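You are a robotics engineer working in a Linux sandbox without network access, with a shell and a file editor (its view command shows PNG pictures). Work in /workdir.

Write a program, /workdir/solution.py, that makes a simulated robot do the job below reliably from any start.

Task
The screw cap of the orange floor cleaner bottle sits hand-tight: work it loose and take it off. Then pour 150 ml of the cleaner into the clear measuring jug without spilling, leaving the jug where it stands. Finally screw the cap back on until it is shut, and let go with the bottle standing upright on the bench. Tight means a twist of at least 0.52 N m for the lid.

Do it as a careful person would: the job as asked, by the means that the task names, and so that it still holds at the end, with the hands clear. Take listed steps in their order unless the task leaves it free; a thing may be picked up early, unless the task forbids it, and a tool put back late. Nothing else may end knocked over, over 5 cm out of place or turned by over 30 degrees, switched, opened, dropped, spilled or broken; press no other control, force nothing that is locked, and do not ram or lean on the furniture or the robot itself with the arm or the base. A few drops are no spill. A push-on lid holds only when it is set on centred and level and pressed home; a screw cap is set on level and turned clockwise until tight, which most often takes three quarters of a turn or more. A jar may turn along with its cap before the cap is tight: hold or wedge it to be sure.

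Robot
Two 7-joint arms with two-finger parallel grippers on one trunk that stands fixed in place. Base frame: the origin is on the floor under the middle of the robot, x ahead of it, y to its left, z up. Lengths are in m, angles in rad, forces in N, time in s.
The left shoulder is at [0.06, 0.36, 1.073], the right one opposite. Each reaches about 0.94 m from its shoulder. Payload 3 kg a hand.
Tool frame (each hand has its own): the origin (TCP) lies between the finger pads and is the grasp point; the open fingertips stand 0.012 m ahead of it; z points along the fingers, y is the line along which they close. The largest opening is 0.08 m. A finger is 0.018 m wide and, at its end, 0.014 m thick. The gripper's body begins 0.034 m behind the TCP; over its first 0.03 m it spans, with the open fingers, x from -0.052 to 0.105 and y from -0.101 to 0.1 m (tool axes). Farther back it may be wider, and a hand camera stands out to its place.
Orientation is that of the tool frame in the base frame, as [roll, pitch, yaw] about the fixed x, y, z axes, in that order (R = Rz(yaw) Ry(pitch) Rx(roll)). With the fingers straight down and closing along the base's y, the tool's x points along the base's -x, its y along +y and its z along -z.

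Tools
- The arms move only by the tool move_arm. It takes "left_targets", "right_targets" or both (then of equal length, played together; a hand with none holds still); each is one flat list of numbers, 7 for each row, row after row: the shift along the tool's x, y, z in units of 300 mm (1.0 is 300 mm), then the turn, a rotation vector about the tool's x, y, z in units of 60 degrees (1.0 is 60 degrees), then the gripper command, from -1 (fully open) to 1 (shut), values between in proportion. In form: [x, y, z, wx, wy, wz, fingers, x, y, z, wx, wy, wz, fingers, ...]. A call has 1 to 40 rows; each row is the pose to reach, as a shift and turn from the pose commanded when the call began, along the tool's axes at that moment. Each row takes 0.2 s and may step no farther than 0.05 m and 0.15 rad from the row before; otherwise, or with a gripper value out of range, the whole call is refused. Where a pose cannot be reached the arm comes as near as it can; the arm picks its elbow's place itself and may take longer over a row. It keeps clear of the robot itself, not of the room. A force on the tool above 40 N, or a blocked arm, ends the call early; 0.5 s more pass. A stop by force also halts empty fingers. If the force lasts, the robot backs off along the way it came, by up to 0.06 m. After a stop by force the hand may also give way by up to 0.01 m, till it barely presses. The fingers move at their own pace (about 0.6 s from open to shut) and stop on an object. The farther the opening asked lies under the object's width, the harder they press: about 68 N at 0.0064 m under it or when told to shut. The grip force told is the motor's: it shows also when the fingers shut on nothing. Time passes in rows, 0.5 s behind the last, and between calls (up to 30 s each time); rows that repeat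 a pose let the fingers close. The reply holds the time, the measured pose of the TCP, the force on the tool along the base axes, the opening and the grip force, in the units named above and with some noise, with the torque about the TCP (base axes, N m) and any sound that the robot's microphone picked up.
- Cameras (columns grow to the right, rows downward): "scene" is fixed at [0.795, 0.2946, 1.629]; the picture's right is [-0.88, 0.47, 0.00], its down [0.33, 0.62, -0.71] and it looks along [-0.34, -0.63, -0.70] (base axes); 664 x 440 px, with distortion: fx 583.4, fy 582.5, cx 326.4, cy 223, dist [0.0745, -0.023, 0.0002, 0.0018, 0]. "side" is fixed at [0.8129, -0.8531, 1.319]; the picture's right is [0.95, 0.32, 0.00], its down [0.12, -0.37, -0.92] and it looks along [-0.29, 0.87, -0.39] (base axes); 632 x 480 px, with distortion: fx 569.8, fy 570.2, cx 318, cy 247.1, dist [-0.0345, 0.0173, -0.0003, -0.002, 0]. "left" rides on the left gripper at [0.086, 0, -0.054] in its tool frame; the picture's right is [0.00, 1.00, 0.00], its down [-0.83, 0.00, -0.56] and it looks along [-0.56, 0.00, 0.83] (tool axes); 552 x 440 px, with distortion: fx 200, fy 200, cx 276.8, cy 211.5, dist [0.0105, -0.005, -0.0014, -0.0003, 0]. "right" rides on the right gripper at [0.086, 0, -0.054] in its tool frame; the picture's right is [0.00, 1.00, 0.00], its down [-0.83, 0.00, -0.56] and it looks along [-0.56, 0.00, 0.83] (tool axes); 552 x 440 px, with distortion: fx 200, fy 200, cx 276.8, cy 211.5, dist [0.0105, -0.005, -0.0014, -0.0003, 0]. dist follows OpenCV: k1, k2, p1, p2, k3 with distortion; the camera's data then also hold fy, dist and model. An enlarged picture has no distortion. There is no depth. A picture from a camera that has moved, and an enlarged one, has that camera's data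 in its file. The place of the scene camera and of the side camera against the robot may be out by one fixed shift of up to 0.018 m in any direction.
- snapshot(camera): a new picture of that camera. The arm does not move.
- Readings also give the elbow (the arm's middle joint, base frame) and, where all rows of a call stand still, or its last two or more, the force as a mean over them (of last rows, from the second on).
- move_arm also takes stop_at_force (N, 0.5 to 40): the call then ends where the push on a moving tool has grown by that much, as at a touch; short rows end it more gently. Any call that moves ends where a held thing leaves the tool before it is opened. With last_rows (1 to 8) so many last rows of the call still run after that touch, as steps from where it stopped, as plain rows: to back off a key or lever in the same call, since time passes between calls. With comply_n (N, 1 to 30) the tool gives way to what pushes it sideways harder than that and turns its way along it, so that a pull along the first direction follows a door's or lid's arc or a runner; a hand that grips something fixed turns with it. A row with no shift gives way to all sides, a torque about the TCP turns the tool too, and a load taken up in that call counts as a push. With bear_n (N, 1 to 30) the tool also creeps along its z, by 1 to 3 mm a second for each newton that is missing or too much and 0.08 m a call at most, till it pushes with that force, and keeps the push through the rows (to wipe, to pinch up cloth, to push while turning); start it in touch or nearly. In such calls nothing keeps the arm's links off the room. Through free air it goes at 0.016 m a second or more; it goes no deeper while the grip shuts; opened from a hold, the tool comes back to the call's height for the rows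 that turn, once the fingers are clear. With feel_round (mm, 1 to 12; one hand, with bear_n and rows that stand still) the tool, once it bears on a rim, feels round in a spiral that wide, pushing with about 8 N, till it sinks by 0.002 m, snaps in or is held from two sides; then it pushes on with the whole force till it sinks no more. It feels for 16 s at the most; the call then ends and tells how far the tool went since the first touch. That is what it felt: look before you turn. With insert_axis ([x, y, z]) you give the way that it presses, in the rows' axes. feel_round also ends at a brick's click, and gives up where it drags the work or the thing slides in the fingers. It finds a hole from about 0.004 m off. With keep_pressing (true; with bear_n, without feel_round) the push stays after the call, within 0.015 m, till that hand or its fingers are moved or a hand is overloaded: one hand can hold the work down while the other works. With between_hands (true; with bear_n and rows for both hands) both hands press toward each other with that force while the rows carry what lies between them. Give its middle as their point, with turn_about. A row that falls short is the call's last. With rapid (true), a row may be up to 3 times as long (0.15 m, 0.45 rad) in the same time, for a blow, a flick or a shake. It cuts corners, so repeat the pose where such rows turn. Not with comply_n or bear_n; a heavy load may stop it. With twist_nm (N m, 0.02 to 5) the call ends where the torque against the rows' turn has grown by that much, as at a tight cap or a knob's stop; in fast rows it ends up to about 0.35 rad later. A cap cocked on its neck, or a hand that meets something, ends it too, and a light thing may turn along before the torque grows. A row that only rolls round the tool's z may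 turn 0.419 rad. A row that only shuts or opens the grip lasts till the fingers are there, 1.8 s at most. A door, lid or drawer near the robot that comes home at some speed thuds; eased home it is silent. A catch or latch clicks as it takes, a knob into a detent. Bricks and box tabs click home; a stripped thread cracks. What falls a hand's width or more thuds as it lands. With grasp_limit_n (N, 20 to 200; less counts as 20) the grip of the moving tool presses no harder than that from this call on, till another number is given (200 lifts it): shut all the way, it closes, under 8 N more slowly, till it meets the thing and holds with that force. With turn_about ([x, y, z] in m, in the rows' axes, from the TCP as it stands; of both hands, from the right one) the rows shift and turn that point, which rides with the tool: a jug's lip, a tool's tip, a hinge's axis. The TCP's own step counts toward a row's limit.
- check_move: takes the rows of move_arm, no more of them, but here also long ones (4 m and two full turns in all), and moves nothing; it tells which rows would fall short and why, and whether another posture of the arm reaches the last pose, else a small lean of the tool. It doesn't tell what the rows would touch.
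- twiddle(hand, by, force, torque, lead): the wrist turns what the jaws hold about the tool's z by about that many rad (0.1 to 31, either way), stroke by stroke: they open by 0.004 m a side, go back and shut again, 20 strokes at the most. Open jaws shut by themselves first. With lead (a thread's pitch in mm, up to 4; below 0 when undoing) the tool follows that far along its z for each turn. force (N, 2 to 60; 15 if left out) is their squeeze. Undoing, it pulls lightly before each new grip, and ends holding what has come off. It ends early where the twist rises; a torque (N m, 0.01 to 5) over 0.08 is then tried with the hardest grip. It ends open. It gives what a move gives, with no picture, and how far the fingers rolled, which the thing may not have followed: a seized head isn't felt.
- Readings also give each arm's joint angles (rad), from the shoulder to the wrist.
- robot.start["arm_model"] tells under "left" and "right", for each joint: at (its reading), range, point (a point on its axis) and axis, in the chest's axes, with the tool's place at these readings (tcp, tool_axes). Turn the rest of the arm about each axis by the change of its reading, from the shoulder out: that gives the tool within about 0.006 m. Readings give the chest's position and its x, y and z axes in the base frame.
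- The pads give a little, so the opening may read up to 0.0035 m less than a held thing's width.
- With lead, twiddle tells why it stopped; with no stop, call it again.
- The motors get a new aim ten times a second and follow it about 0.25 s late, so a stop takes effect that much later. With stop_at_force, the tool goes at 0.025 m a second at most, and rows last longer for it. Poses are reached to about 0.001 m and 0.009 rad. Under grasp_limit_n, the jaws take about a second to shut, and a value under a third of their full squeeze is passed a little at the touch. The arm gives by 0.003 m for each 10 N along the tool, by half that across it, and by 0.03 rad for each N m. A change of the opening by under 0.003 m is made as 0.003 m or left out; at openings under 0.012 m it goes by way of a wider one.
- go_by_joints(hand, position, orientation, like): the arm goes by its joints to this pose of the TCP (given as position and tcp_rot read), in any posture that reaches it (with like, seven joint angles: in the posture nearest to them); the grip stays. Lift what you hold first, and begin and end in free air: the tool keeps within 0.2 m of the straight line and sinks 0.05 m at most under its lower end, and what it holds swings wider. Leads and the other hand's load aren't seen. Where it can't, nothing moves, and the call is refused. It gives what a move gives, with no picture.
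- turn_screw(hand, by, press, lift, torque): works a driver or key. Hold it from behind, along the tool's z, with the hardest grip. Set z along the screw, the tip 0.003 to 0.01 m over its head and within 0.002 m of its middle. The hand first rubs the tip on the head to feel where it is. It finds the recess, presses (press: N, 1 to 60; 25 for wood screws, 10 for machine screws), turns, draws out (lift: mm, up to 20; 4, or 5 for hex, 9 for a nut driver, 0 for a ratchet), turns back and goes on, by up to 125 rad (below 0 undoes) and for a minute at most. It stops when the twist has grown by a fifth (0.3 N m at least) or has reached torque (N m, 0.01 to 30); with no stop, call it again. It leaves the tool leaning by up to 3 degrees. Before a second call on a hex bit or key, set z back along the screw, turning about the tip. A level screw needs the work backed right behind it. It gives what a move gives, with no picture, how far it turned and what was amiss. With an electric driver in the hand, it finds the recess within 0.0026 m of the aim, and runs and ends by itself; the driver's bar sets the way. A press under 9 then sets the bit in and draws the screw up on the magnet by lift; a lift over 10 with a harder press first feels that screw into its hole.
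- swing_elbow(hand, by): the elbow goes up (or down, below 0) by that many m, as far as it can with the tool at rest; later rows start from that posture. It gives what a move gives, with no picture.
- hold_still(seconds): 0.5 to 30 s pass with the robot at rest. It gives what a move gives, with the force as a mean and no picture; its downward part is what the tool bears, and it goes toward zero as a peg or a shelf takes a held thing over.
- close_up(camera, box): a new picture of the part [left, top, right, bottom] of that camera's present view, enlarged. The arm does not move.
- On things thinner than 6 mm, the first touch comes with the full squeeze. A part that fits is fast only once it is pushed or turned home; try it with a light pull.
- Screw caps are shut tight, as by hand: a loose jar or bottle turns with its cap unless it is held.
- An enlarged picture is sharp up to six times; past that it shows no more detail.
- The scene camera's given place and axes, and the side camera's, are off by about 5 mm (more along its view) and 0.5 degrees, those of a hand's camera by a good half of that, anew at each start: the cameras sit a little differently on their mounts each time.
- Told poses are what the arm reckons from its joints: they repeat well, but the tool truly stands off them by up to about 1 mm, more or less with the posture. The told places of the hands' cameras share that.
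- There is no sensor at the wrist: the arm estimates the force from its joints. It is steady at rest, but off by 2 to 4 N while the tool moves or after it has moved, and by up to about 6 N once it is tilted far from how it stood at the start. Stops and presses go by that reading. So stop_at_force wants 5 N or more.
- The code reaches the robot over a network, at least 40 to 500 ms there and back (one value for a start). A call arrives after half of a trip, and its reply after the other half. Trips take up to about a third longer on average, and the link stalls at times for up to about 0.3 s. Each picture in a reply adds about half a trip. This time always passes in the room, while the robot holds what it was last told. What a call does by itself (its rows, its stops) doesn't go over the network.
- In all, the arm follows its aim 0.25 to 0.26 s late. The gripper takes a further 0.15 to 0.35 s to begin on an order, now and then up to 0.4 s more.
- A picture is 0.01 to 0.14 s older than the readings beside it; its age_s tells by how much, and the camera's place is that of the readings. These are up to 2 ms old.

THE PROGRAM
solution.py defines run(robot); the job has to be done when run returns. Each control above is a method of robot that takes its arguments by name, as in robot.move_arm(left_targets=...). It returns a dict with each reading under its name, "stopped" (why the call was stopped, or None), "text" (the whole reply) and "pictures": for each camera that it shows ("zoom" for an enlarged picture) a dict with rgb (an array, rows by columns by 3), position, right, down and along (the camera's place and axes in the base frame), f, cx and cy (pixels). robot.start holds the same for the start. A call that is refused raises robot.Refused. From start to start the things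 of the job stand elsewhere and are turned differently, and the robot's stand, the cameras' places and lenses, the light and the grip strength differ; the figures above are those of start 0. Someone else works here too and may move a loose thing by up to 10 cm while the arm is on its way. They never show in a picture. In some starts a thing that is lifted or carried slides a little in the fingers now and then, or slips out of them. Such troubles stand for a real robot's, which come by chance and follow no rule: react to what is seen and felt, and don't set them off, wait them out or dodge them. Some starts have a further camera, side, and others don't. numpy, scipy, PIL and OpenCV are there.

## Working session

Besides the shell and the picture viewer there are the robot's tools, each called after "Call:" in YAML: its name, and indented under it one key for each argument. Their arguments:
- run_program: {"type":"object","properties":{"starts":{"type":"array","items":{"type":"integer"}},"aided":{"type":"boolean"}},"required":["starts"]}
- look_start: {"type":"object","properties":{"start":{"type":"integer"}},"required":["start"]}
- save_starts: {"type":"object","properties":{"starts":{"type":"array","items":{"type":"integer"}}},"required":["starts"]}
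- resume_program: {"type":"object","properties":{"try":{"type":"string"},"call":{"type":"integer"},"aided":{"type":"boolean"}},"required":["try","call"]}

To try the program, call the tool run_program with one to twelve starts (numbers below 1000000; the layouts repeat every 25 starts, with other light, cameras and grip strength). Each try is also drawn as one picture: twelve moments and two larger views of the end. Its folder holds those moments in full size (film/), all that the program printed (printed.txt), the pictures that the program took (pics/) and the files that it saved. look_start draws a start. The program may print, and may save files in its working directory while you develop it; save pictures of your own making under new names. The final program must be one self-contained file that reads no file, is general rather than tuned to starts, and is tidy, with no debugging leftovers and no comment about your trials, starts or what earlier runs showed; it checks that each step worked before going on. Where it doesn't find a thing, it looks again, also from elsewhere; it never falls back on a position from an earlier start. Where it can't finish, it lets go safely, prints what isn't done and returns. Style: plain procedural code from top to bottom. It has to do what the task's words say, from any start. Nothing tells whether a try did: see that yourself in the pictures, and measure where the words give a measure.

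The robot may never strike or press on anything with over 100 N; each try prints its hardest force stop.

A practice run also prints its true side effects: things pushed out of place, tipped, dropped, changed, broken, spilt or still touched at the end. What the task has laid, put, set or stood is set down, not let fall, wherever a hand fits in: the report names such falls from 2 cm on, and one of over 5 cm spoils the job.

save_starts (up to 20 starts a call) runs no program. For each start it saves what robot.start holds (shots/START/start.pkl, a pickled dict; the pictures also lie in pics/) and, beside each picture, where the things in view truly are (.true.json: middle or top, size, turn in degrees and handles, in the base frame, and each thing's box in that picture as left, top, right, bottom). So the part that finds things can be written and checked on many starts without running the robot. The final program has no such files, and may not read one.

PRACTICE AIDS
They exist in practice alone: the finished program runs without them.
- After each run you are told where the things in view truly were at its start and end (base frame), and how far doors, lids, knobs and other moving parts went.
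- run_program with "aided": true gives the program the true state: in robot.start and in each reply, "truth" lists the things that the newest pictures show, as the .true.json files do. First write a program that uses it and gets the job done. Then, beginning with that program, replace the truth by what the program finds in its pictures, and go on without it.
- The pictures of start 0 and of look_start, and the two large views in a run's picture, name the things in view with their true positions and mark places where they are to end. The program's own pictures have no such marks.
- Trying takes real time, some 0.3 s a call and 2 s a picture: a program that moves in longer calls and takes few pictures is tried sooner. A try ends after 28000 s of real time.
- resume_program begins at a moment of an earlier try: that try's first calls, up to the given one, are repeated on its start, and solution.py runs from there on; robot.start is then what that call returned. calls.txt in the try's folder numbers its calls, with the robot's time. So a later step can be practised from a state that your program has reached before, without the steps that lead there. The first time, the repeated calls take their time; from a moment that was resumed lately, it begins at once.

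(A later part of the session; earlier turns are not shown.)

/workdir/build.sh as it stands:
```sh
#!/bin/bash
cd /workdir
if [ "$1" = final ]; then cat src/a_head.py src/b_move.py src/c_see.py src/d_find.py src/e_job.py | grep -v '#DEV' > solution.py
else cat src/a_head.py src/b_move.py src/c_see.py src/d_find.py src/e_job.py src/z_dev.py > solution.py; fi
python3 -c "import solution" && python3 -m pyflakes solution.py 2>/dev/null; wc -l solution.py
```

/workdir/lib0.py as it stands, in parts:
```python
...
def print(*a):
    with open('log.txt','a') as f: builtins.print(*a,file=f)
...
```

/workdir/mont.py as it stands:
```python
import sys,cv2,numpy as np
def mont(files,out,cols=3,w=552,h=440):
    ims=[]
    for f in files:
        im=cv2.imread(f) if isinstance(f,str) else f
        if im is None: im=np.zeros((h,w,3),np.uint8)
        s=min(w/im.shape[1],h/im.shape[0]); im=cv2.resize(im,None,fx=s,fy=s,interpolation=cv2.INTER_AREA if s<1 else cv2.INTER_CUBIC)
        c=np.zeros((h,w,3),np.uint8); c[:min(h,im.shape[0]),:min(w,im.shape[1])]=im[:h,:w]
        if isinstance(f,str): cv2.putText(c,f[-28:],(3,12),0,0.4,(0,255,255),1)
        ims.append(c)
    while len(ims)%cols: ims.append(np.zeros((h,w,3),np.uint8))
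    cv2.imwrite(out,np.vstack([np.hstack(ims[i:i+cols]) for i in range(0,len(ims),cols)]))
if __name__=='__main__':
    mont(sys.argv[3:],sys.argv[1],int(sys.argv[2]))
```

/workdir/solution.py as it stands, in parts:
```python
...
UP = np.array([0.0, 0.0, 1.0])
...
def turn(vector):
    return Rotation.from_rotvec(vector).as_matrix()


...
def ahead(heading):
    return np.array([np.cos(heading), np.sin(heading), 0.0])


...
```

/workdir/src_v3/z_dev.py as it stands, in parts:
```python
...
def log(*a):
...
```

```bash
cd /workdir; python3 sm.py runs/049_* | cut -c1-260; grep -n -B8 -A12 "limit at" runs/049_start50/log.txt | cut -c1-250; for s in 91 32 61; do grep -n -B4 -A5 "ODD drag" runs/049_start$s/log.txt | cut -c1-150; done
```

```text
049_start23 edge 0.606 neck[0.1,0.4,0.0] neck[0.0,0.4,0.1] z0.2/0.64 roll-4.4 onset 91.0 150ml neck[0.6,-0.0,0.0] inhand[0.4,-0.1,-0.2] inhand[-0.2,-0.6,-0.6] z2.9/0.66 roll4.4 z0.0/0.63
049_start32 edge 0.606 neck[0.3,0.0,-0.0] neck[0.4,0.1,-0.1] z0.1/0.63 roll-4.5 onset 91.0 150ml neck[1.1,-0.6,0.0] inhand[0.4,0.1,0.3] inhand[-0.1,-0.4,0.7] z3.0/0.65 roll4.5 z0.4/0.62
049_start50 edge 0.6 neck[0.6,1.1,0.0] neck[0.5,1.1,0.1] z0.2/0.63 roll-4.4 onset 89.5 148ml neck[0.7,0.8,0.0] inhand[-0.1,1.6,0.7] inhand[0.2,0.7,-0.6] STOP stopped in row 13 (right hand): the force on the tool passed its limit at 40 N (the readings are from 
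049_start61 edge 0.554 neck[-0.4,-1.3,0.0] neck[-0.4,-1.3,0.1] z0.4/0.64 roll-7.7 19 ODD regrip 0.03 onset 89.5 147ml neck[0.3,-0.4,0.0] inhand[-0.1,0.9,1.1] inhand[-0.3,-0.5,0.0] z3.2/0.68 roll4.5 z0.3/0.62
049_start85 edge 0.604 neck[0.8,-0.2,-0.0] neck[0.8,0.0,-0.0] z0.4/0.63 roll-4.4 24:jug0.44[4.0,-12.2] 26:jug0.45[4.0,-12.2] 29:jug0.45[4.0,-13.2] 32:jug0.45[4.0,-13.2] 35:jug0.46[4.0,-13.2] 38:jug0.43[4.0,-12.2] 41:jug0.47[4.0,-12.2] 44:jug0.42[4.0,-12.2] 47:
049_start91 edge 0.604 neck[0.5,-0.7,-0.0] neck[0.5,-0.5,-0.1] z0.2/0.62 roll-4.5 20 ODD regrip 0.11 30:jug0.48[2.9,-10.5] onset 88.0 148ml neck[0.3,-0.6,0.0] inhand[-0.2,0.0,0.2] inhand[0.3,-0.7,-0.0] z3.2/0.66 roll4.4 z0.3/0.62
232-# 95 inhand [-0.0, 0.0011, -0.0128] 0.0238 0.7038 OFF [-0.1, 1.6, 0.7] yaw -34 tilt 1.4/0
233-L t=411 p=[0.7009, 0.1396, 1.046] F=[1.7, -0.3, -2.1] Tz=-0.22 w=0.0392 q=[-0.3, 0.5, 0.8, 1.5, -0.4, 1.2, -0.9] 
234-L t=412 p=[0.7008, 0.1397, 1.0456] F=[1.7, -0.3, -2.0] Tz=-0.22 w=0.0392 q=[-0.3, 0.5, 0.8, 1.5, -0.4, 1.2, -0.9] 
235-L t=416 p=[0.684, 0.1002, 1.0444] F=[0.7, -0.9, -1.2] Tz=0.05 w=0.0392 q=[-0.1, 0.5, 0.6, 1.6, -0.3, 1.2, -0.0] 
236-L t=416 p=[0.6843, 0.0999, 1.0446] F=[1.4, -1.6, -1.3] Tz=0.02 w=0.0392 q=[-0.1, 0.5, 0.6, 1.6, -0.3, 1.2, -0.0] 
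237-# 96 inhand [0.0011, -0.0003, -0.0142] 0.016 0.7556 OFF [0.2, 0.7, -0.6] yaw -33 tilt 0.9/0
238-L t=419 p=[0.6834, 0.0993, 1.0302] F=[1.3, -1.8, -0.8] Tz=0.16 w=0.0392 q=[-0.1, 0.5, 0.6, 1.6, -0.3, 1.2, -0.0] 
239-L t=420 p=[0.6835, 0.0994, 1.0303] F=[1.4, -1.7, -0.6] Tz=0.17 w=0.0392 q=[-0.1, 0.5, 0.6, 1.6, -0.3, 1.2, -0.0] 
240:L t=423 p=[0.6838, 0.1, 1.0049] F=[0.9, -1.9, -1.8] Tz=0.06 w=0.0392 q=[-0.1, 0.5, 0.7, 1.6, -0.4, 1.1, 0.0] stopped in row 13 (right hand): the force on the tool passed its limit at 40 N (the readings are from after th
241-L t=424 p=[0.6835, 0.0996, 1.0068] F=[0.6, -2.2, -1.8] Tz=-0.05 w=0.0580 q=[-0.1, 0.5, 0.7, 1.6, -0.4, 1.1, 0.0] 
242-L t=426 p=[0.6834, 0.0997, 1.0069] F=[0.8, -1.6, -1.2] Tz=-0.03 w=0.0580 q=[-0.2, 0.6, 0.7, 1.6, -0.4, 1.1, -0.3] 
243-L t=429 p=[0.6844, 0.1003, 1.0295] F=[0.2, -1.2, -1.4] Tz=-0.07 w=0.0580 q=[-0.2, 0.5, 0.7, 1.6, -0.4, 1.2, -0.3] 
244-L t=431 p=[0.6842, 0.1008, 1.0699] F=[0.5, -0.8, -1.7] Tz=-0.13 w=0.0580 q=[-0.2, 0.5, 0.7, 1.5, -0.3, 1.3, -0.3] 
245-L t=432 p=[0.6842, 0.1009, 1.0697] F=[0.5, -0.7, -1.7] Tz=-0.12 w=0.0801 q=[-0.2, 0.5, 0.7, 1.5, -0.3, 1.3, -0.3] 
246-L t=435 p=[0.6845, 0.1008, 1.0698] F=[-0.1, -0.8, -1.1] Tz=-0.09 w=0.0801 q=[-0.1, 0.5, 0.7, 1.5, -0.3, 1.3, -0.0] 
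247-L t=440 p=[0.6846, 0.0996, 1.0706] F=[0.9, -1.1, -2.1] Tz=0.09 w=0.0801 q=[0.1, 0.4, 0.4, 1.5, -0.2, 1.2, 1.7] 
248-L t=447 p=[0.6848, 0.0996, 1.0697] F=[0.8, -1.2, -1.8] Tz=0.01 w=0.0801 q=[-0.2, 0.5, 0.8, 1.5, -0.4, 1.3, -0.6] 
249-# 98 onneck [0.6848, 0.1, 0.9912] 0.6656 OFF [0.8, 1.0, 0.2] yaw 1 tilt 0.0/0
250-L t=449 p=[0.6851, 0.0999, 1.0461] F=[0.5, -1.6, 0.2] Tz=0.09 w=0.0801 q=[-0.1, 0.5, 0.7, 1.5, -0.3, 1.2, -0.0] 
251-L t=452 p=[0.6846, 0.0997, 1.0051] F=[1.7, -1.0, -0.2] Tz=0.20 w=0.0801 q=[-0.1, 0.5, 0.6, 1.6, -0.3, 1.1, -0.0] 
252-L t=483 p=[0.6858, 0.099, 1.0034] F=[2.1, -1.5, -1.6] Tz=0.08 w=0.0594 q=[-0.1, 0.6, 0.7, 1.6, -0.4, 1.1, -1.2] the twist at the wrist rose to the torque asked for EXTRA {'fingers rolled': 5.044, 'strokes': 4}
```

```bash
cd /workdir; sed -n 205,275p runs/049_start50/log.txt | grep -v "^L" | cut -c1-200; grep -h "(right hand)" runs/0[34]*/log.txt | grep "^L" | cut -c1-260; echo; grep -h "(left hand)" runs/0[34]*/log.txt | grep "^R" | cut -c1-260; grep -c "ODD drag" runs/049*/log.txt
```

```text
R t=357 p=[0.6687, 0.1008, 0.9209] F=[1.3, -1.9, 2.7] Tz=0.37 w=0.0599 q=[0.6, 0.8, 0.2, 1.7, -2.3, 1.2, -0.6] 
# 87 grip [-0.0167, 0.0008, 0.1001] [0.0013, 0.0004, 0.0012] 0.9808 OFF [0.5, -0.1, 0.8] yaw -0 tilt 0.3/0
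R t=358 p=[0.6674, 0.1003, 0.9198] F=[0.2, -1.2, 2.1] Tz=0.20 w=0.0599 q=[0.6, 0.8, 0.2, 1.7, -2.3, 1.2, -0.6] 
R t=365 p=[0.6688, 0.1015, 0.8603] F=[-0.3, -2.1, 4.9] Tz=0.45 w=0.0599 q=[0.6, 0.9, 0.2, 1.7, -2.4, 1.3, -0.5] stopped in row 30 (right hand): the force on the tool changed by as much as was asked; t
R t=366 p=[0.6677, 0.1011, 0.8606] F=[-0.1, -1.6, 2.1] Tz=0.46 w=0.0599 q=[0.6, 0.9, 0.2, 1.7, -2.4, 1.3, -0.5] 
# 88 grip [-0.0167, 0.0006, 0.0997] [0.0011, 0.0094, 0.0061] 0.9695 OFF [0.5, 0.6, 0.9] yaw 0 tilt 0.2/0
R t=368 p=[0.668, 0.1011, 0.8608] F=[-0.3, -1.9, 4.7] Tz=0.44 w=0.0798 q=[0.6, 0.9, 0.2, 1.7, -2.4, 1.3, -0.5] 
# 89 bottle [0.6847, 0.1003, 0.76] -0.0104 0.9334 OFF [-0.3, -0.7, 0.0] yaw -1 tilt 0.0/0
R t=371 p=[0.6615, 0.1009, 0.8598] F=[0.8, -0.6, 4.8] Tz=0.21 w=0.0798 q=[0.6, 0.9, 0.2, 1.7, -2.3, 1.3, -0.5] 
# 90 bottle [0.6847, 0.1002, 0.76] -0.0156 0.9411 OFF [-0.3, -0.8, 0.0] yaw -1 tilt 0.0/0
R t=374 p=[0.6681, 0.1002, 0.8593] F=[-0.3, -1.3, 3.5] Tz=0.28 w=0.0798 q=[0.6, 0.9, 0.2, 1.7, -2.3, 1.3, -0.5] 
R t=376 p=[0.668, 0.1004, 0.8597] F=[0.5, -0.7, 4.0] Tz=0.22 w=0.0596 q=[0.6, 0.9, 0.2, 1.7, -2.3, 1.3, -0.5] 
# 92 neck [0.6848, 0.0997, 0.988] 0.0011 0.8233 [-0.0002, -0.0008, 0.0002, -0.0018, -0.0002, -0.0001] OFF [0.7, 0.8, 0.0] yaw 0 tilt 0.1/0
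# 93 cap [0.738, 0.2891, 0.76] 1.0 OFF [-0.0, 1.1, 0.0] yaw 51 tilt 0.0/0 lying [0.7385, 0.2937, 0.76] 1.5177 0.6225 0
# 93 hollow 1.0985000133514404
# 94 cap [0.7381, 0.2891, 0.76] 1.0 OFF [0.1, 1.1, 0.0] yaw 52 tilt 0.0/0 lying [0.7386, 0.2936, 0.76] 1.5024 0.7229 0
# 94 hollow 1.5276000499725342
# 95 inhand [-0.0, 0.0011, -0.0128] 0.0238 0.7038 OFF [-0.1, 1.6, 0.7] yaw -34 tilt 1.4/0
# 96 inhand [0.0011, -0.0003, -0.0142] 0.016 0.7556 OFF [0.2, 0.7, -0.6] yaw -33 tilt 0.9/0
# 98 onneck [0.6848, 0.1, 0.9912] 0.6656 OFF [0.8, 1.0, 0.2] yaw 1 tilt 0.0/0
R t=498 p=[0.6682, 0.1004, 0.8604] F=[1.9, -1.9, 4.2] Tz=0.29 w=0.0801 q=[0.6, 0.9, 0.2, 1.7, -2.3, 1.3, -0.5] 
R t=500 p=[0.6682, 0.1006, 0.8604] F=[1.6, -1.9, 4.0] Tz=0.31 w=0.0596 q=[0.6, 0.9, 0.2, 1.7, -2.3, 1.3, -0.5] 
# 100 onneck [0.6838, 0.1003, 0.9884] 0.6313 OFF [0.8, 0.3, 1.4] yaw -73 tilt 0.0/0
R t=513 p=[0.6681, 0.1005, 0.8604] F=[1.6, -2.4, 3.9] Tz=0.34 w=0.0798 q=[0.6, 0.9, 0.2, 1.7, -2.3, 1.3, -0.5] 
R t=516 p=[0.548, 0.1025, 0.8968] F=[1.3, -1.3, 4.3] Tz=0.15 w=0.0798 q=[0.7, 0.7, 0.3, 2.0, -2.2, 1.4, -0.5] 
# 101 bottle [0.6837, 0.1002, 0.76] -0.0185 0.9388 OFF [0.7, 0.2, 0.0] yaw -0 tilt 0.0/0
L t=423 p=[0.6838, 0.1, 1.0049] F=[0.9, -1.9, -1.8] Tz=0.06 w=0.0392 q=[-0.1, 0.5, 0.7, 1.6, -0.4, 1.1, 0.0] stopped in row 13 (right hand): the force on the tool passed its limit at 40 N (the readings are from after th

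R t=28 p=[0.55, -0.35, 1.1199] F=[2.5, 0.4, 2.0] Tz=-0.14 w=0.0800 q=[0.3, -0.3, 0.1, 2.6, -1.8, 1.2, -0.8] stopped in row 8 (left hand): the force on the tool changed by as much as was asked; the commanded pose now li
R t=28 p=[0.55, -0.35, 1.1199] F=[2.5, 0.4, 2.0] Tz=-0.14 w=0.0800 q=[0.3, -0.3, 0.1, 2.6, -1.8, 1.2, -0.8] stopped in row 8 (left hand): the force on the tool changed by as much as was asked; the commanded pose now li
R t=28 p=[0.55, -0.35, 1.1199] F=[2.5, 0.4, 2.0] Tz=-0.14 w=0.0800 q=[0.3, -0.3, 0.1, 2.6, -1.8, 1.2, -0.8] stopped in row 8 (left hand): the force on the tool changed by as much as was asked; the commanded pose now li
R t=28 p=[0.55, -0.35, 1.1199] F=[2.5, 0.4, 2.0] Tz=-0.14 w=0.0800 q=[0.3, -0.3, 0.1, 2.6, -1.8, 1.2, -0.8] stopped in row 8 (left hand): the force on the tool changed by as much as was asked; the commanded pose now li
R t=28 p=[0.55, -0.35, 1.1199] F=[2.5, 0.4, 2.0] Tz=-0.14 w=0.0800 q=[0.3, -0.3, 0.1, 2.6, -1.8, 1.2, -0.8] stopped in row 8 (left hand): the force on the tool changed by as much as was asked; the commanded pose now li
runs/049_start23/log.txt:0
runs/049_start32/log.txt:0
runs/049_start50/log.txt:0
runs/049_start61/log.txt:0
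runs/049_start85/log.txt:0
runs/049_start91/log.txt:0
```

```bash
cd /workdir; cat > /tmp/mv.py <<'E'
import re,glob,numpy as np
n=0
for f in sorted(glob.glob('runs/*/log.txt')):
    L=open(f).read().split('\n')
    if not L[0].startswith('L t=0'): continue
    n+=1
    bs=[];js=[];held=False
    for l in L:
        if l.startswith('L') and re.search(r'w=0\.0[234]',l): held=True
        if l.startswith('R') and re.search(r'w=0\.0[56]',l): held=True
        m=re.match(r'# \d+ bottle (\[.*?\]) (\S+) (\S+)',l)
        if m and not held: bs.append((eval(m[1])[:2],float(m[3])))
        m=re.match(r'# \d+ jug (\[.*?\]) (\S+)',l)
        if m: js.append((eval(m[1])[:2],float(m[2])))
    db=max([np.hypot(*np.subtract(b[0],bs[0][0])) for b in bs]+[0]); low=min([b[1] for b in bs]+[1])
    dj=max([np.hypot(*np.subtract(b[0],js[0][0])) for b in js]+[0])
    if db>0.012 or low<0.6 or dj>0.025: print(f,round(db,3),low,round(dj,3))
print(n)
E
python3 /tmp/mv.py; ls runs | wc -l; ls runs | sed 's/.*start//' | sort -n | uniq | tr '\n' ' '
```

```text
80
117
0 1 2 3 4 5 6 7 8 9 10 11 12 13 14 15 16 17 18 19 20 21 22 23 24 31 32 34 36 37 43 50 55 56 57 61 63 68 70 74 76 77 78 83 85 87 89 91 92 94 96 97 
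```

```bash
cd /workdir; ./build.sh; cat >> solution.py <<'E'

_survey, _ready = survey, ready_cap
_R = np.random.default_rng()
def _off(r):
    a = _R.uniform(0, 2 * np.pi); return r * ahead(a)
def survey(robot):
    edge, jug, bottle = _survey(robot)
    a, b = _off(_R.uniform(0.03, 0.1)), _off(_R.uniform(0.03, 0.1))
    log("FAKE", a, b)
    return edge, jug + a, (bottle[0] + b, bottle[1] @ turn(_R.uniform(-0.5, 0.5) * UP))
_once = []
def ready_cap(*a):
    place = _ready(*a)
    if not _once:
        _once.append(1); d = _off(_R.uniform(0.02, 0.08)); d[1] = abs(d[1]); log("FAKE", d); return place + d
    return place
E
```

```text
1276 solution.py
```

Call:
run_program:
  starts: [32,61,76,89,94,7]
  aided: true

```text
start 32: the program ran to its end; ended at 551 s after 328 calls; force stops 0; side effects: none; picture: runs/050_start32/film.png
truly, at the start (base frame, m): floor cleaner bottle middle [0.806, 0.156, 0.884], turned -170.0 degrees; measuring jug middle [0.743, -0.092, 0.832], turned -143.0 degrees; lid middle [0.806, 0.156, 0.999], turned -170.0 degrees
truly, at the end (base frame, m): floor cleaner bottle middle [0.69, 0.214, 0.884], turned -179.0 degrees; measuring jug middle [0.743, -0.092, 0.832], turned -143.0 degrees; lid middle [0.69, 0.214, 1.0], turned 97.0 degrees; returned shampoo flip lid middle [0.915, 0.385, 0.945], turned to -0.0 degrees (shut 0.0, open 150.0); returned shampoo bottle middle [0.915, 0.385, 0.85], turned -90.0 degrees; hand scanner middle [0.99, 0.14, 0.844], turned 90.0 degrees; scanner trigger middle [0.992, 0.14, 0.866], slid to -0.0 (shut 0.0, open 0.005)
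truly, parts that move: returned shampoo flip lid turns from 0 (shut) to 150 (open) degrees: -0 at the start, -0 to -0 on the way, -0 at the end; scanner trigger slides from 0 (shut) to 5 (open) mm: -0 at the start, -0 to -0 on the way, -0 at the end; print key slides from 0 (shut) to 2 (open) mm: -0 at the start, -0 to -0 on the way, -0 at the end; pink shampoo flip lid turns from 0 (shut) to 150 (open) degrees: -0 at the start, -0 to -0 on the way, -0 at the end; printer power key slides from 0 (shut) to 2 (open) mm: -0 at the start, -0 to -0 on the way, -0 at the end; printer lid turns from 0 (shut) to 105 (open) degrees: -0 at the start, -0 to -0 on the way, -0 at the end; blue shampoo flip lid turns from 0 (shut) to 150 (open) degrees: -0 at the start, -0 to -0 on the way, -0 at the end
The jug holds 147 ml.
Done.

start 61: the program ran to its end; ended at 254 s after 130 calls; force stops 0; side effects: none; picture: runs/050_start61/film.png
truly, at the start (base frame, m): floor cleaner bottle middle [0.641, 0.308, 0.884], turned -115.0 degrees; measuring jug middle [0.764, -0.008, 0.832], turned -60.0 degrees; lid middle [0.641, 0.308, 0.999], turned -115.0 degrees
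truly, at the end (base frame, m): floor cleaner bottle middle [0.622, 0.232, 0.884], turned -179.0 degrees; measuring jug middle [0.764, -0.008, 0.832], turned -60.0 degrees; returned shampoo flip lid middle [0.865, 0.385, 0.945], turned to -0.0 degrees (shut 0.0, open 150.0); lid middle [0.712, 0.422, 0.772], turned -56.0 degrees; returned shampoo bottle middle [0.865, 0.385, 0.85], turned -90.0 degrees; print key middle [0.945, 0.459, 0.846], slid to -0.0 (shut 0.0, open 0.002); printer power key middle [0.945, 0.553, 0.846], slid to -0.0 (shut 0.0, open 0.002); hand scanner middle [0.94, 0.14, 0.844], turned 90.0 degrees; scanner trigger middle [0.942, 0.14, 0.866], slid to -0.0 (shut 0.0, open 0.005)
truly, parts that move: returned shampoo flip lid turns from 0 (shut) to 150 (open) degrees: -0 at the start, -0 to -0 on the way, -0 at the end; blue shampoo flip lid turns from 0 (shut) to 150 (open) degrees: -0 at the start, -0 to -0 on the way, -0 at the end; print key slides from 0 (shut) to 2 (open) mm: -0 at the start, -0 to -0 on the way, -0 at the end; printer power key slides from 0 (shut) to 2 (open) mm: -0 at the start, -0 to -0 on the way, -0 at the end; scanner trigger slides from 0 (shut) to 5 (open) mm: -0 at the start, -0 to -0 on the way, -0 at the end; printer lid turns from 0 (shut) to 105 (open) degrees: -0 at the start, -0 to -0 on the way, -0 at the end; pink shampoo flip lid turns from 0 (shut) to 150 (open) degrees: -0 at the start, -0 to -0 on the way, -0 at the end; pink shampoo flip lid turns from 0 (shut) to 150 (open) degrees: -0 at the start, -0 to -0 on the way, -0 at the end
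Pouring failed: the bottle is not to be seen in the right hand.
Stopped: the bottle is not to be seen in the right hand.
Not done: pour 150 ml, screw the cap back on.

start 76: the program ran to its end; ended at 799 s after 414 calls; force stops 0; side effects: none; picture: runs/050_start76/film.png
truly, at the start (base frame, m): floor cleaner bottle middle [0.789, 0.212, 0.884], turned 7.0 degrees; measuring jug middle [0.659, -0.28, 0.832], turned -105.0 degrees; lid middle [0.789, 0.212, 0.999], turned 7.0 degrees
truly, at the end (base frame, m): floor cleaner bottle middle [0.641, 0.1, 0.884], turned 0.0 degrees; measuring jug middle [0.659, -0.28, 0.832], turned -105.0 degrees; lid middle [0.641, 0.1, 1.0], turned -85.0 degrees; returned shampoo flip lid middle [0.865, 0.385, 0.945], turned to -0.0 degrees (shut 0.0, open 150.0); hand scanner middle [0.94, 0.14, 0.844], turned 90.0 degrees; scanner trigger middle [0.942, 0.14, 0.866], slid to -0.0 (shut 0.0, open 0.005)
truly, parts that move: returned shampoo flip lid turns from 0 (shut) to 150 (open) degrees: -0 at the start, -0 to -0 on the way, -0 at the end; blue shampoo flip lid turns from 0 (shut) to 150 (open) degrees: -0 at the start, -0 to -0 on the way, -0 at the end; scanner trigger slides from 0 (shut) to 5 (open) mm: -0 at the start, -0 to -0 on the way, -0 at the end; print key slides from 0 (shut) to 2 (open) mm: -0 at the start, -0 to -0 on the way, -0 at the end; printer lid turns from 0 (shut) to 105 (open) degrees: -0 at the start, -0 to -0 on the way, -0 at the end; pink shampoo flip lid turns from 0 (shut) to 150 (open) degrees: -0 at the start, -0 to -0 on the way, -0 at the end; pink shampoo flip lid turns from 0 (shut) to 150 (open) degrees: 0 at the start, 0 to 0 on the way,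 0 at the end; pink shampoo flip lid turns from 0 (shut) to 150 (open) degrees: -0 at the start, -0 to -0 on the way, -0 at the end
The jug holds 151 ml.
Done.

start 89: the program ran to its end; ended at 500 s after 320 calls; force stops 0; side effects: none; picture: runs/050_start89/film.png
truly, at the start (base frame, m): floor cleaner bottle middle [0.641, 0.075, 0.884], turned -103.0 degrees; measuring jug middle [0.763, -0.332, 0.832], turned -69.0 degrees; lid middle [0.641, 0.075, 0.999], turned -103.0 degrees; returned shampoo flip lid middle [0.915, 0.385, 0.945], turned to -0.0 degrees (shut 0.0, open 150.0)
truly, at the end (base frame, m): floor cleaner bottle middle [0.694, 0.1, 0.884], turned -179.0 degrees; measuring jug middle [0.763, -0.332, 0.832], turned -69.0 degrees; lid middle [0.694, 0.1, 0.999], turned 89.0 degrees; returned shampoo flip lid middle [0.915, 0.385, 0.945], turned to -0.0 degrees (shut 0.0, open 150.0); hand scanner middle [0.99, 0.14, 0.844], turned 90.0 degrees
truly, parts that move: returned shampoo flip lid turns from 0 (shut) to 150 (open) degrees: -0 at the start, -0 to -0 on the way, -0 at the end; printer lid turns from 0 (shut) to 105 (open) degrees: -0 at the start, -0 to -0 on the way, -0 at the end; blue shampoo flip lid turns from 0 (shut) to 150 (open) degrees: -0 at the start, -0 to -0 on the way, -0 at the end; pink shampoo flip lid turns from 0 (shut) to 150 (open) degrees: -0 at the start, -0 to -0 on the way, -0 at the end; print key slides from 0 (shut) to 2 (open) mm: -0 at the start, -0 to -0 on the way, -0 at the end; scanner trigger slides from 0 (shut) to 5 (open) mm: -0 at the start, -0 to -0 on the way, -0 at the end
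The jug holds 150 ml.
Done.

start 94: the program ran to its end; ended at 612 s after 406 calls; force stops 0; side effects: none; picture: runs/050_start94/film.png
truly, at the start (base frame, m): floor cleaner bottle middle [0.746, -0.099, 0.884], turned -55.0 degrees; measuring jug middle [0.694, -0.323, 0.832], turned -133.0 degrees; lid middle [0.746, -0.099, 0.999], turned -55.0 degrees
truly, at the end (base frame, m): floor cleaner bottle middle [0.646, 0.101, 0.884], turned 1.0 degrees; measuring jug middle [0.694, -0.323, 0.832], turned -133.0 degrees; lid middle [0.646, 0.101, 1.0], turned -86.0 degrees; returned shampoo flip lid middle [0.865, 0.385, 0.945], turned to -0.0 degrees (shut 0.0, open 150.0); hand scanner middle [0.94, 0.14, 0.844], turned 90.0 degrees; scanner trigger middle [0.942, 0.14, 0.866], slid to -0.0 (shut 0.0, open 0.005)
truly, parts that move: returned shampoo flip lid turns from 0 (shut) to 150 (open) degrees: -0 at the start, -0 to -0 on the way, -0 at the end; blue shampoo flip lid turns from 0 (shut) to 150 (open) degrees: -0 at the start, -0 to -0 on the way, -0 at the end; scanner trigger slides from 0 (shut) to 5 (open) mm: -0 at the start, -0 to -0 on the way, -0 at the end; pink shampoo flip lid turns from 0 (shut) to 150 (open) degrees: -0 at the start, -0 to -0 on the way, -0 at the end; pink shampoo flip lid turns from 0 (shut) to 150 (open) degrees: -0 at the start, -0 to -0 on the way, -0 at the end; pink shampoo flip lid turns from 0 (shut) to 150 (open) degrees: -0 at the start, -0 to -0 on the way, -0 at the end; pink shampoo flip lid turns from 0 (shut) to 150 (open) degrees: 0 at the start, 0 to 0 on the way, 0 at the end; blue shampoo flip lid turns from 0 (shut) to 150 (open) degrees: -0 at the start, -0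 to -0 on the way, -0 at the end
The jug holds 150 ml.
Done.

start 7: the program ran to its end; ended at 603 s after 378 calls; force stops 0; side effects: none; picture: runs/050_start7/film.png
truly, at the start (base frame, m): floor cleaner bottle middle [0.806, 0.156, 0.884], turned -170.0 degrees; measuring jug middle [0.743, -0.092, 0.832], turned -143.0 degrees; lid middle [0.806, 0.156, 0.999], turned -170.0 degrees
truly, at the end (base frame, m): floor cleaner bottle middle [0.695, 0.213, 0.884], turned -179.0 degrees; measuring jug middle [0.743, -0.092, 0.832], turned -143.0 degrees; lid middle [0.695, 0.213, 1.0], turned 90.0 degrees; returned shampoo flip lid middle [0.915, 0.385, 0.945], turned to -0.0 degrees (shut 0.0, open 150.0); returned shampoo bottle middle [0.916, 0.385, 0.85], turned -92.0 degrees; hand scanner middle [0.99, 0.14, 0.844], turned 90.0 degrees
truly, parts that move: returned shampoo flip lid turns from 0 (shut) to 150 (open) degrees: -0 at the start, -0 to -0 on the way, -0 at the end; pink shampoo flip lid turns from 0 (shut) to 150 (open) degrees: -0 at the start, -0 to -0 on the way, -0 at the end; check scale tare button slides from 0 (shut) to 2 (open) mm: -0 at the start, -0 to -0 on the way, -0 at the end; printer lid turns from 0 (shut) to 105 (open) degrees: -0 at the start, -0 to -0 on the way, -0 at the end; scanner trigger slides from 0 (shut) to 5 (open) mm: -0 at the start, -0 to -0 on the way, -0 at the end; blue shampoo flip lid turns from 0 (shut) to 150 (open) degrees: -0 at the start, -0 to -0 on the way, -0 at the end; print key slides from 0 (shut) to 2 (open) mm: -0 at the start, -0 to -0 on the way, -0 at the end; printer power key slides from 0 (shut) to 2 (open) mm: -0 at the start, -0 to -0 on the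 way, -0 at the end
The jug holds 147 ml.
Done.
```

```bash
cd /workdir; grep -h FAKE runs/050*/log.txt; cut -c1-190 runs/050_start61/log.txt | tail -75; grep -n "ODD\|TROUBLE" runs/050*/log.txt
```

```text
# 5 FAKE [-0.0243, 0.0185, 0.0] [0.0389, 0.0523, 0.0]
# 94 FAKE [0.018, 0.0087, 0.0]
# 5 FAKE [0.0483, 0.0208, 0.0] [-0.0084, 0.0558, 0.0]
# 31 FAKE [0.0284, 0.0134, 0.0]
# 5 FAKE [-0.0407, -0.0059, 0.0] [0.0575, -0.0724, 0.0]
# 90 FAKE [0.0739, 0.0108, 0.0]
# 5 FAKE [0.0598, 0.0501, 0.0] [-0.0488, -0.0756, 0.0]
# 89 FAKE [-0.0161, 0.076, 0.0]
# 5 FAKE [0.0677, -0.0347, 0.0] [0.0044, -0.0796, 0.0]
# 93 FAKE [0.0204, 0.0077, 0.0]
# 5 FAKE [-0.0421, -0.0384, 0.0] [-0.0294, 0.0608, 0.0]
# 95 FAKE [-0.0565, 0.0215, 0.0]
L t=94 p=[0.6405, 0.2235, 1.0035] F=[0.8, -0.1, 0.7] Tz=-0.03 w=0.0387 q=[0.0, 0.2, 0.2, 2.0, -0.1, 1.0, -0.3] 
L t=98 p=[0.641, 0.2234, 1.004] F=[0.4, -0.3, 1.2] Tz=-0.14 w=0.0384 q=[0.1, 0.2, 0.1, 2.0, -0.0, 1.0, 0.4] 
L t=118 p=[0.6407, 0.2231, 1.0109] F=[1.2, -0.5, -0.7] Tz=-0.18 w=0.0390 q=[0.2, 0.2, -0.0, 2.0, -0.0, 1.0, 1.7] it has come off its thread and is still held EXTRA {'fingers rolled': -4.538,
L t=119 p=[0.6404, 0.2232, 1.012] F=[1.5, -0.5, 0.0] Tz=-0.15 w=0.0387 q=[0.2, 0.2, -0.0, 2.0, -0.0, 1.0, 1.7] 
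L t=122 p=[0.6403, 0.2235, 1.0442] F=[-0.5, 0.0, -1.1] Tz=-0.15 w=0.0390 q=[0.2, 0.2, -0.0, 1.9, -0.0, 1.0, 1.7] 
L t=123 p=[0.6403, 0.2235, 1.044] F=[-0.3, 0.2, -0.9] Tz=-0.14 w=0.0390 q=[0.2, 0.2, -0.0, 1.9, -0.0, 1.0, 1.7] 
L t=128 p=[0.641, 0.2244, 1.0449] F=[1.8, 0.0, -0.2] Tz=0.24 w=0.0390 q=[0.1, 0.2, 0.1, 1.9, -0.0, 1.0, 0.0] 
L t=132 p=[0.6554, 0.2627, 1.045] F=[0.3, -0.5, 0.8] Tz=-0.17 w=0.0390 q=[-0.0, 0.2, 0.2, 1.9, -0.0, 1.1, -1.3] 
L t=133 p=[0.6553, 0.2626, 1.045] F=[0.4, -0.3, 0.8] Tz=-0.18 w=0.0390 q=[0.0, 0.2, 0.2, 1.9, -0.0, 1.1, -1.3] 
L t=136 p=[0.6905, 0.4181, 0.86] F=[1.2, -0.2, -0.2] Tz=-0.08 w=0.0387 q=[-0.2, 0.5, 0.1, 1.9, -0.1, 0.7, -1.6] 
L t=137 p=[0.6905, 0.4178, 0.8602] F=[1.6, -0.2, 0.0] Tz=-0.09 w=0.0387 q=[-0.2, 0.5, 0.1, 1.9, -0.1, 0.7, -1.6] 
L t=138 p=[0.6911, 0.4186, 0.8599] F=[1.9, 1.1, 0.0] Tz=-0.08 w=0.0387 q=[-0.2, 0.5, 0.1, 1.9, -0.1, 0.7, -1.6] 
L t=139 p=[0.6911, 0.4185, 0.86] F=[2.0, 1.3, 0.0] Tz=-0.08 w=0.0387 q=[-0.2, 0.5, 0.1, 1.9, -0.1, 0.7, -1.6] 
L t=141 p=[0.6898, 0.418, 0.8021] F=[0.1, 0.0, 0.8] Tz=-0.13 w=0.0387 q=[-0.2, 0.6, 0.1, 1.9, -0.1, 0.6, -1.5] 
L t=142 p=[0.6897, 0.4181, 0.8021] F=[0.3, -0.1, 0.6] Tz=-0.14 w=0.0387 q=[-0.2, 0.6, 0.1, 1.9, -0.1, 0.6, -1.5] 
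L t=146 p=[0.6906, 0.4184, 0.7758] F=[1.9, 0.6, 1.3] Tz=-0.11 w=0.0387 q=[-0.2, 0.7, 0.1, 1.9, -0.1, 0.6, -1.5] stopped in row 15 (left hand): the force on the tool changed by as much as was
L t=148 p=[0.6902, 0.4182, 0.7758] F=[-0.4, 0.2, -1.0] Tz=-0.11 w=0.0800 q=[-0.2, 0.7, 0.1, 1.9, -0.1, 0.6, -1.5] 
L t=150 p=[0.6896, 0.4182, 0.8156] F=[1.0, -0.4, -0.9] Tz=-0.03 w=0.0800 q=[-0.2, 0.6, 0.1, 1.9, -0.1, 0.6, -1.5] 
L t=155 p=[0.6896, 0.4183, 0.8154] F=[0.9, -0.4, -0.8] Tz=-0.03 w=0.0000 q=[-0.2, 0.6, 0.1, 1.9, -0.1, 0.6, -1.5] 
L t=156 p=[0.6896, 0.4183, 0.8154] F=[0.8, -0.6, -1.0] Tz=-0.03 w=0.0797 q=[-0.2, 0.6, 0.1, 1.9, -0.1, 0.6, -1.5] 
L t=158 p=[0.6903, 0.4181, 0.8806] F=[0.9, -1.4, -1.8] Tz=-0.02 w=0.0797 q=[-0.2, 0.5, 0.1, 1.9, -0.1, 0.8, -1.5] 
L t=159 p=[0.6902, 0.4185, 0.8804] F=[0.9, -1.8, -2.1] Tz=0.02 w=0.0797 q=[-0.2, 0.5, 0.1, 1.9, -0.1, 0.8, -1.5] 
L t=161 p=[0.6906, 0.4196, 1.0996] F=[0.1, -1.2, -0.3] Tz=-0.09 w=0.0797 q=[-0.2, 0.2, 0.1, 1.7, -0.0, 1.2, -1.6] 
L t=164 p=[0.6604, 0.4453, 1.1199] F=[0.0, 1.1, -0.2] Tz=-0.17 w=0.0797 q=[-0.4, 0.2, 0.1, 1.7, 0.5, 1.4, -1.9] 
R t=165 p=[0.6167, 0.2241, 0.8609] F=[1.6, 0.0, -3.3] Tz=-0.14 w=0.0800 q=[0.8, 1.1, 0.3, 1.4, -2.2, 1.3, -0.7] 
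# 20 bottle [0.6416, 0.2241, 0.76] -0.0173 0.9387 OFF [0.6, -0.9, 0.0] yaw -1 tilt 0.0/0
R t=168 p=[0.6193, 0.2244, 0.8598] F=[0.8, 0.0, -3.1] Tz=-0.15 w=0.0800 q=[0.8, 1.1, 0.3, 1.3, -2.2, 1.3, -0.7] 
# 21 bottle [0.6416, 0.224, 0.76] -0.0154 0.93 OFF [0.6, -1.0, 0.0] yaw -1 tilt 0.0/0
R t=171 p=[0.6246, 0.2245, 0.8599] F=[0.6, -0.5, -2.0] Tz=-0.04 w=0.0800 q=[0.8, 1.1, 0.3, 1.3, -2.2, 1.3, -0.7] 
R t=173 p=[0.6247, 0.2247, 0.8601] F=[0.2, -0.5, -2.6] Tz=0.01 w=0.0602 q=[0.8, 1.1, 0.3, 1.3, -2.2, 1.3, -0.7] 
R t=174 p=[0.6251, 0.2241, 0.8888] F=[0.9, -2.4, -6.6] Tz=0.33 w=0.0602 q=[0.8, 1.0, 0.3, 1.4, -2.2, 1.3, -0.8] 
R t=175 p=[0.6251, 0.2242, 0.8899] F=[0.1, -1.4, -5.5] Tz=0.22 w=0.0602 q=[0.8, 1.0, 0.3, 1.4, -2.2, 1.3, -0.8] 
# 22 grip [-0.0164, 0.0, 0.1003] [0.0009, 0.0025, 0.008] 0.9707 OFF [-0.4, 0.0, -0.5] yaw -1 tilt 0.2/0
R t=178 p=[0.625, 0.224, 0.9696] F=[0.1, 0.8, -7.0] Tz=-0.12 w=0.0602 q=[0.8, 0.9, 0.3, 1.5, -2.1, 1.3, -0.8] 
R t=179 p=[0.6249, 0.2241, 0.9694] F=[-0.1, 0.7, -6.8] Tz=-0.11 w=0.0602 q=[0.8, 0.9, 0.3, 1.5, -2.1, 1.3, -0.8] 
# 23 grip [-0.0166, 0.0009, 0.1001] [-0.0021, -0.0007, -0.0041] 0.9913 OFF [0.6, -1.0, 0.3] yaw -1 tilt 0.2/0
R t=183 p=[0.625, 0.2239, 1.081] F=[1.0, -0.4, -6.7] Tz=0.08 w=0.0595 q=[0.7, 0.7, 0.3, 1.5, -2.1, 1.2, -1.0] 
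R t=184 p=[0.625, 0.2239, 1.0808] F=[1.0, -0.3, -6.7] Tz=0.07 w=0.0595 q=[0.7, 0.7, 0.3, 1.5, -2.1, 1.2, -1.0] 
# 24 grip [-0.0205, 0.0015, 0.1021] [0.0004, 0.0402, -0.0069] 0.9793 OFF [0.4, -2.1, -0.2] yaw -0 tilt 2.4/2
R t=189 p=[0.7512, -0.051, 1.081] F=[1.0, -1.0, -7.2] Tz=-0.07 w=0.0570 q=[0.5, 0.5, 0.2, 1.7, -2.0, 1.2, -0.8] 
L t=192 p=[0.6941, 0.2779, 1.1202] F=[0.5, 0.5, 0.6] Tz=-0.13 w=0.0797 q=[-0.2, 0.1, 0.2, 1.9, 0.7, 0.9, -1.5] 
# 25 jug [0.8183, 0.0338, 0.76] 0.0928 OFF [62.6, 27.6]
L t=193 p=[0.6941, 0.3284, 1.1197] F=[0.7, 0.0, 0.1] Tz=-0.10 w=0.0797 q=[-0.3, 0.1, 0.2, 1.9, 0.7, 1.0, -1.6] 
# 26 jug? [0.759, 0.005, 0.76] 0.5206
# 27 jug [0.758, 0.002, 0.76] 0.6602 OFF [2.3, -4.3]
L t=197 p=[0.6581, 0.45, 1.1204] F=[-0.2, 0.8, -0.5] Tz=-0.27 w=0.0797 q=[-0.4, 0.2, 0.1, 1.7, 0.5, 1.4, -1.9] 
R t=199 p=[0.7029, -0.0785, 1.0823] F=[2.3, -2.6, -6.7] Tz=0.13 w=0.0566 q=[0.5, 0.4, 0.2, 2.0, -2.0, 1.2, -0.7] 
L t=201 p=[0.6948, 0.2515, 1.1195] F=[-0.2, 1.1, 0.7] Tz=-0.20 w=0.0797 q=[-0.2, 0.2, 0.2, 1.8, 0.7, 1.1, -1.6] 
# 28 jug [0.758, 0.001, 0.76] 0.6461 OFF [2.3, -5.3]
# 29 grip [-0.0207, 0.0016, 0.1074] [0.0001, 0.0674, 0.0008] 0.1529 OFF [-16.5, 4.8, 9.4] yaw -0 tilt 3.9/16
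# 29 TROUBLE the bottle is not to be seen in the right hand
L t=205 p=[0.6382, 0.4802, 1.0891] F=[1.4, -0.5, -1.1] Tz=-0.10 w=0.0797 q=[-0.3, 0.1, 0.1, 1.9, -0.0, 1.1, -1.7] 
# 30 cap? [0.712, 0.416, 0.76] 1.0
L t=208 p=[0.6388, 0.4155, 1.0698] F=[1.0, -0.3, 0.6] Tz=-0.18 w=0.0797 q=[-0.2, 0.1, 0.1, 1.9, -0.0, 1.1, -1.6] 
L t=209 p=[0.6388, 0.4162, 1.07] F=[-0.2, -0.6, -1.6] Tz=-0.16 w=0.0797 q=[-0.2, 0.1, 0.1, 1.9, -0.0, 1.1, -1.6] 
L t=211 p=[0.7127, 0.415, 0.8494] F=[-1.9, -0.5, -0.4] Tz=-0.01 w=0.0797 q=[-0.2, 0.6, 0.1, 1.8, -0.1, 0.7, -1.5] 
# 31 cap [0.7116, 0.4208, 0.76] 1.0 OFF [-0.4, -1.2, 0.0] yaw 56 tilt 0.0/0 lying [0.7122, 0.4251, 0.76] 1.5066 0.6185 0
# 31 hollow 0.958899974822998
# 31 FAKE [0.0284, 0.0134, 0.0]
L t=215 p=[0.7116, 0.4151, 1.1004] F=[1.0, -0.2, -0.9] Tz=0.00 w=0.0797 q=[-0.2, 0.3, 0.1, 1.6, -0.0, 1.3, -1.6] 
L t=217 p=[0.6594, 0.4503, 1.1205] F=[0.2, -0.6, 0.7] Tz=-0.15 w=0.0797 q=[-0.4, 0.2, 0.1, 1.7, 0.5, 1.4, -1.9] 
R t=222 p=[0.6179, 0.2317, 1.0816] F=[-0.5, -1.7, -6.8] Tz=0.14 w=0.0566 q=[0.7, 0.7, 0.3, 1.5, -2.1, 1.2, -0.9] 
R t=223 p=[0.618, 0.2316, 1.0816] F=[-0.5, -1.2, -6.5] Tz=0.09 w=0.0566 q=[0.7, 0.7, 0.3, 1.5, -2.1, 1.2, -0.9] 
# 32 grip [-0.0282, 0.0017, 0.1099] [0.0, 0.1796, 0.0054] 0.2999 OFF [-8.8, -2.1, 2.5] yaw 0 tilt 10.2/16
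# 32 TROUBLE the bottle is not to be seen in the right hand
L t=224 p=[0.6596, 0.4503, 1.1201] F=[0.2, -0.3, -0.3] Tz=0.02 w=0.0797 q=[-0.4, 0.2, 0.1, 1.7, 0.5, 1.4, -1.9] 
L t=226 p=[0.6585, 0.4501, 1.16] F=[0.2, 0.3, 0.3] Tz=-0.22 w=0.0797 q=[-0.4, 0.2, 0.1, 1.6, 0.5, 1.5, -1.9] 
L t=227 p=[0.6596, 0.4502, 1.1193] F=[0.1, 0.7, 0.3] Tz=-0.23 w=0.0797 q=[-0.4, 0.2, 0.1, 1.7, 0.5, 1.4, -1.9] 
R t=228 p=[0.618, 0.2315, 1.0816] F=[-0.7, -0.5, -7.2] Tz=0.04 w=0.0566 q=[0.7, 0.7, 0.3, 1.5, -2.1, 1.2, -0.9] 
R t=229 p=[0.6184, 0.2314, 1.0823] F=[0.5, -1.1, -8.0] Tz=0.17 w=0.0566 q=[0.7, 0.7, 0.3, 1.5, -2.1, 1.2, -0.9] 
R t=238 p=[0.6189, 0.2317, 1.0192] F=[1.6, 0.3, -3.0] Tz=0.14 w=0.0566 q=[0.8, 0.8, 0.3, 1.5, -2.2, 1.3, -0.9] 
R t=247 p=[0.6185, 0.231, 0.9051] F=[2.0, 1.3, -5.1] Tz=-0.14 w=0.0566 q=[0.8, 1.0, 0.3, 1.4, -2.2, 1.3, -0.7] 
R t=250 p=[0.6186, 0.2312, 0.8833] F=[-1.2, -1.0, -2.3] Tz=0.11 w=0.0566 q=[0.8, 1.1, 0.3, 1.4, -2.2, 1.3, -0.7] stopped in row 13 (right hand): the force on the tool changed by as much as w
R t=251 p=[0.6183, 0.2311, 0.8834] F=[0.0, 1.2, -1.1] Tz=-0.08 w=0.0794 q=[0.8, 1.1, 0.3, 1.4, -2.2, 1.3, -0.7] 
R t=254 p=[0.5186, 0.2302, 0.9097] F=[0.6, 0.2, -3.2] Tz=-0.03 w=0.0794 q=[0.9, 0.9, 0.3, 1.6, -2.1, 1.5, -0.7] 
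runs/050_start61/log.txt:107:# 29 TROUBLE the bottle is not to be seen in the right hand
runs/050_start61/log.txt:121:# 32 TROUBLE the bottle is not to be seen in the right hand
runs/050_start76/log.txt:262:# 104 ODD regrip 0.22
```

```bash
cd /workdir; cat off.py; cat vw.py; python3 vw.py 050_start61 24 29 32; ls runs/*/p*sight_grip.pkl | wc -l
```

```text
# offline access to the program's parts
import numpy as np,cv2,geo,data,glob
from mont import mont
for _f in ('a_head','b_move','c_see','d_find','e_job'): exec(open(f'/workdir/src/{_f}.py').read())
np.set_printoptions(suppress=True,precision=4,linewidth=170)
LOG=[]
def log(*a): LOG.append(a)
def off(*a): return ''
def jugaxis(t): return above(np.array(t['centre'])-.0165*ahead(np.radians(t['yaw'])),0)
def viewof(d,raw=False):
    p=d['pic']; c=d['camera']; v=dict(as_view(p),colour=cv2.GaussianBlur(p['rgb'].astype(np.float32),(0,0),1)/c['white'],d=d)
    return v if raw else remounted(v,c['error'])
def pic(run,n,raw=False): return viewof(data.load(glob.glob(f'/workdir/runs/{run}/p{n:03d}_*.pkl')[0]),raw)
def pics(run,tag,raw=False): return [viewof(d,raw) for d in data.find(run,tag)]
def image(view):
    im=np.clip(view['colour'][:,:,::-1]*150,0,255).astype(np.uint8).copy(); cv2.putText(im,view['d']['file'].split('runs/')[1][:-4],(3,16),0,0.6,(0,255,255),1); return im
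def draw(view,solid,im=None,col=(0,255,0)):
    if im is None: im=image(view)
    s,sh,n,l=outline(view,solid)
    for u in project(view,marks_on(solid,s,sh)): cv2.circle(im,tuple(np.round(u*8).astype(int).tolist()),6,col,-1,cv2.LINE_AA,3)
    return im
from off import *; import sys
run=sys.argv[1]; ims=[image(pic(run,int(n))) for n in sys.argv[2:]]
mont(ims,'v/a.png',min(4,len(ims)),400,320)
1545
```

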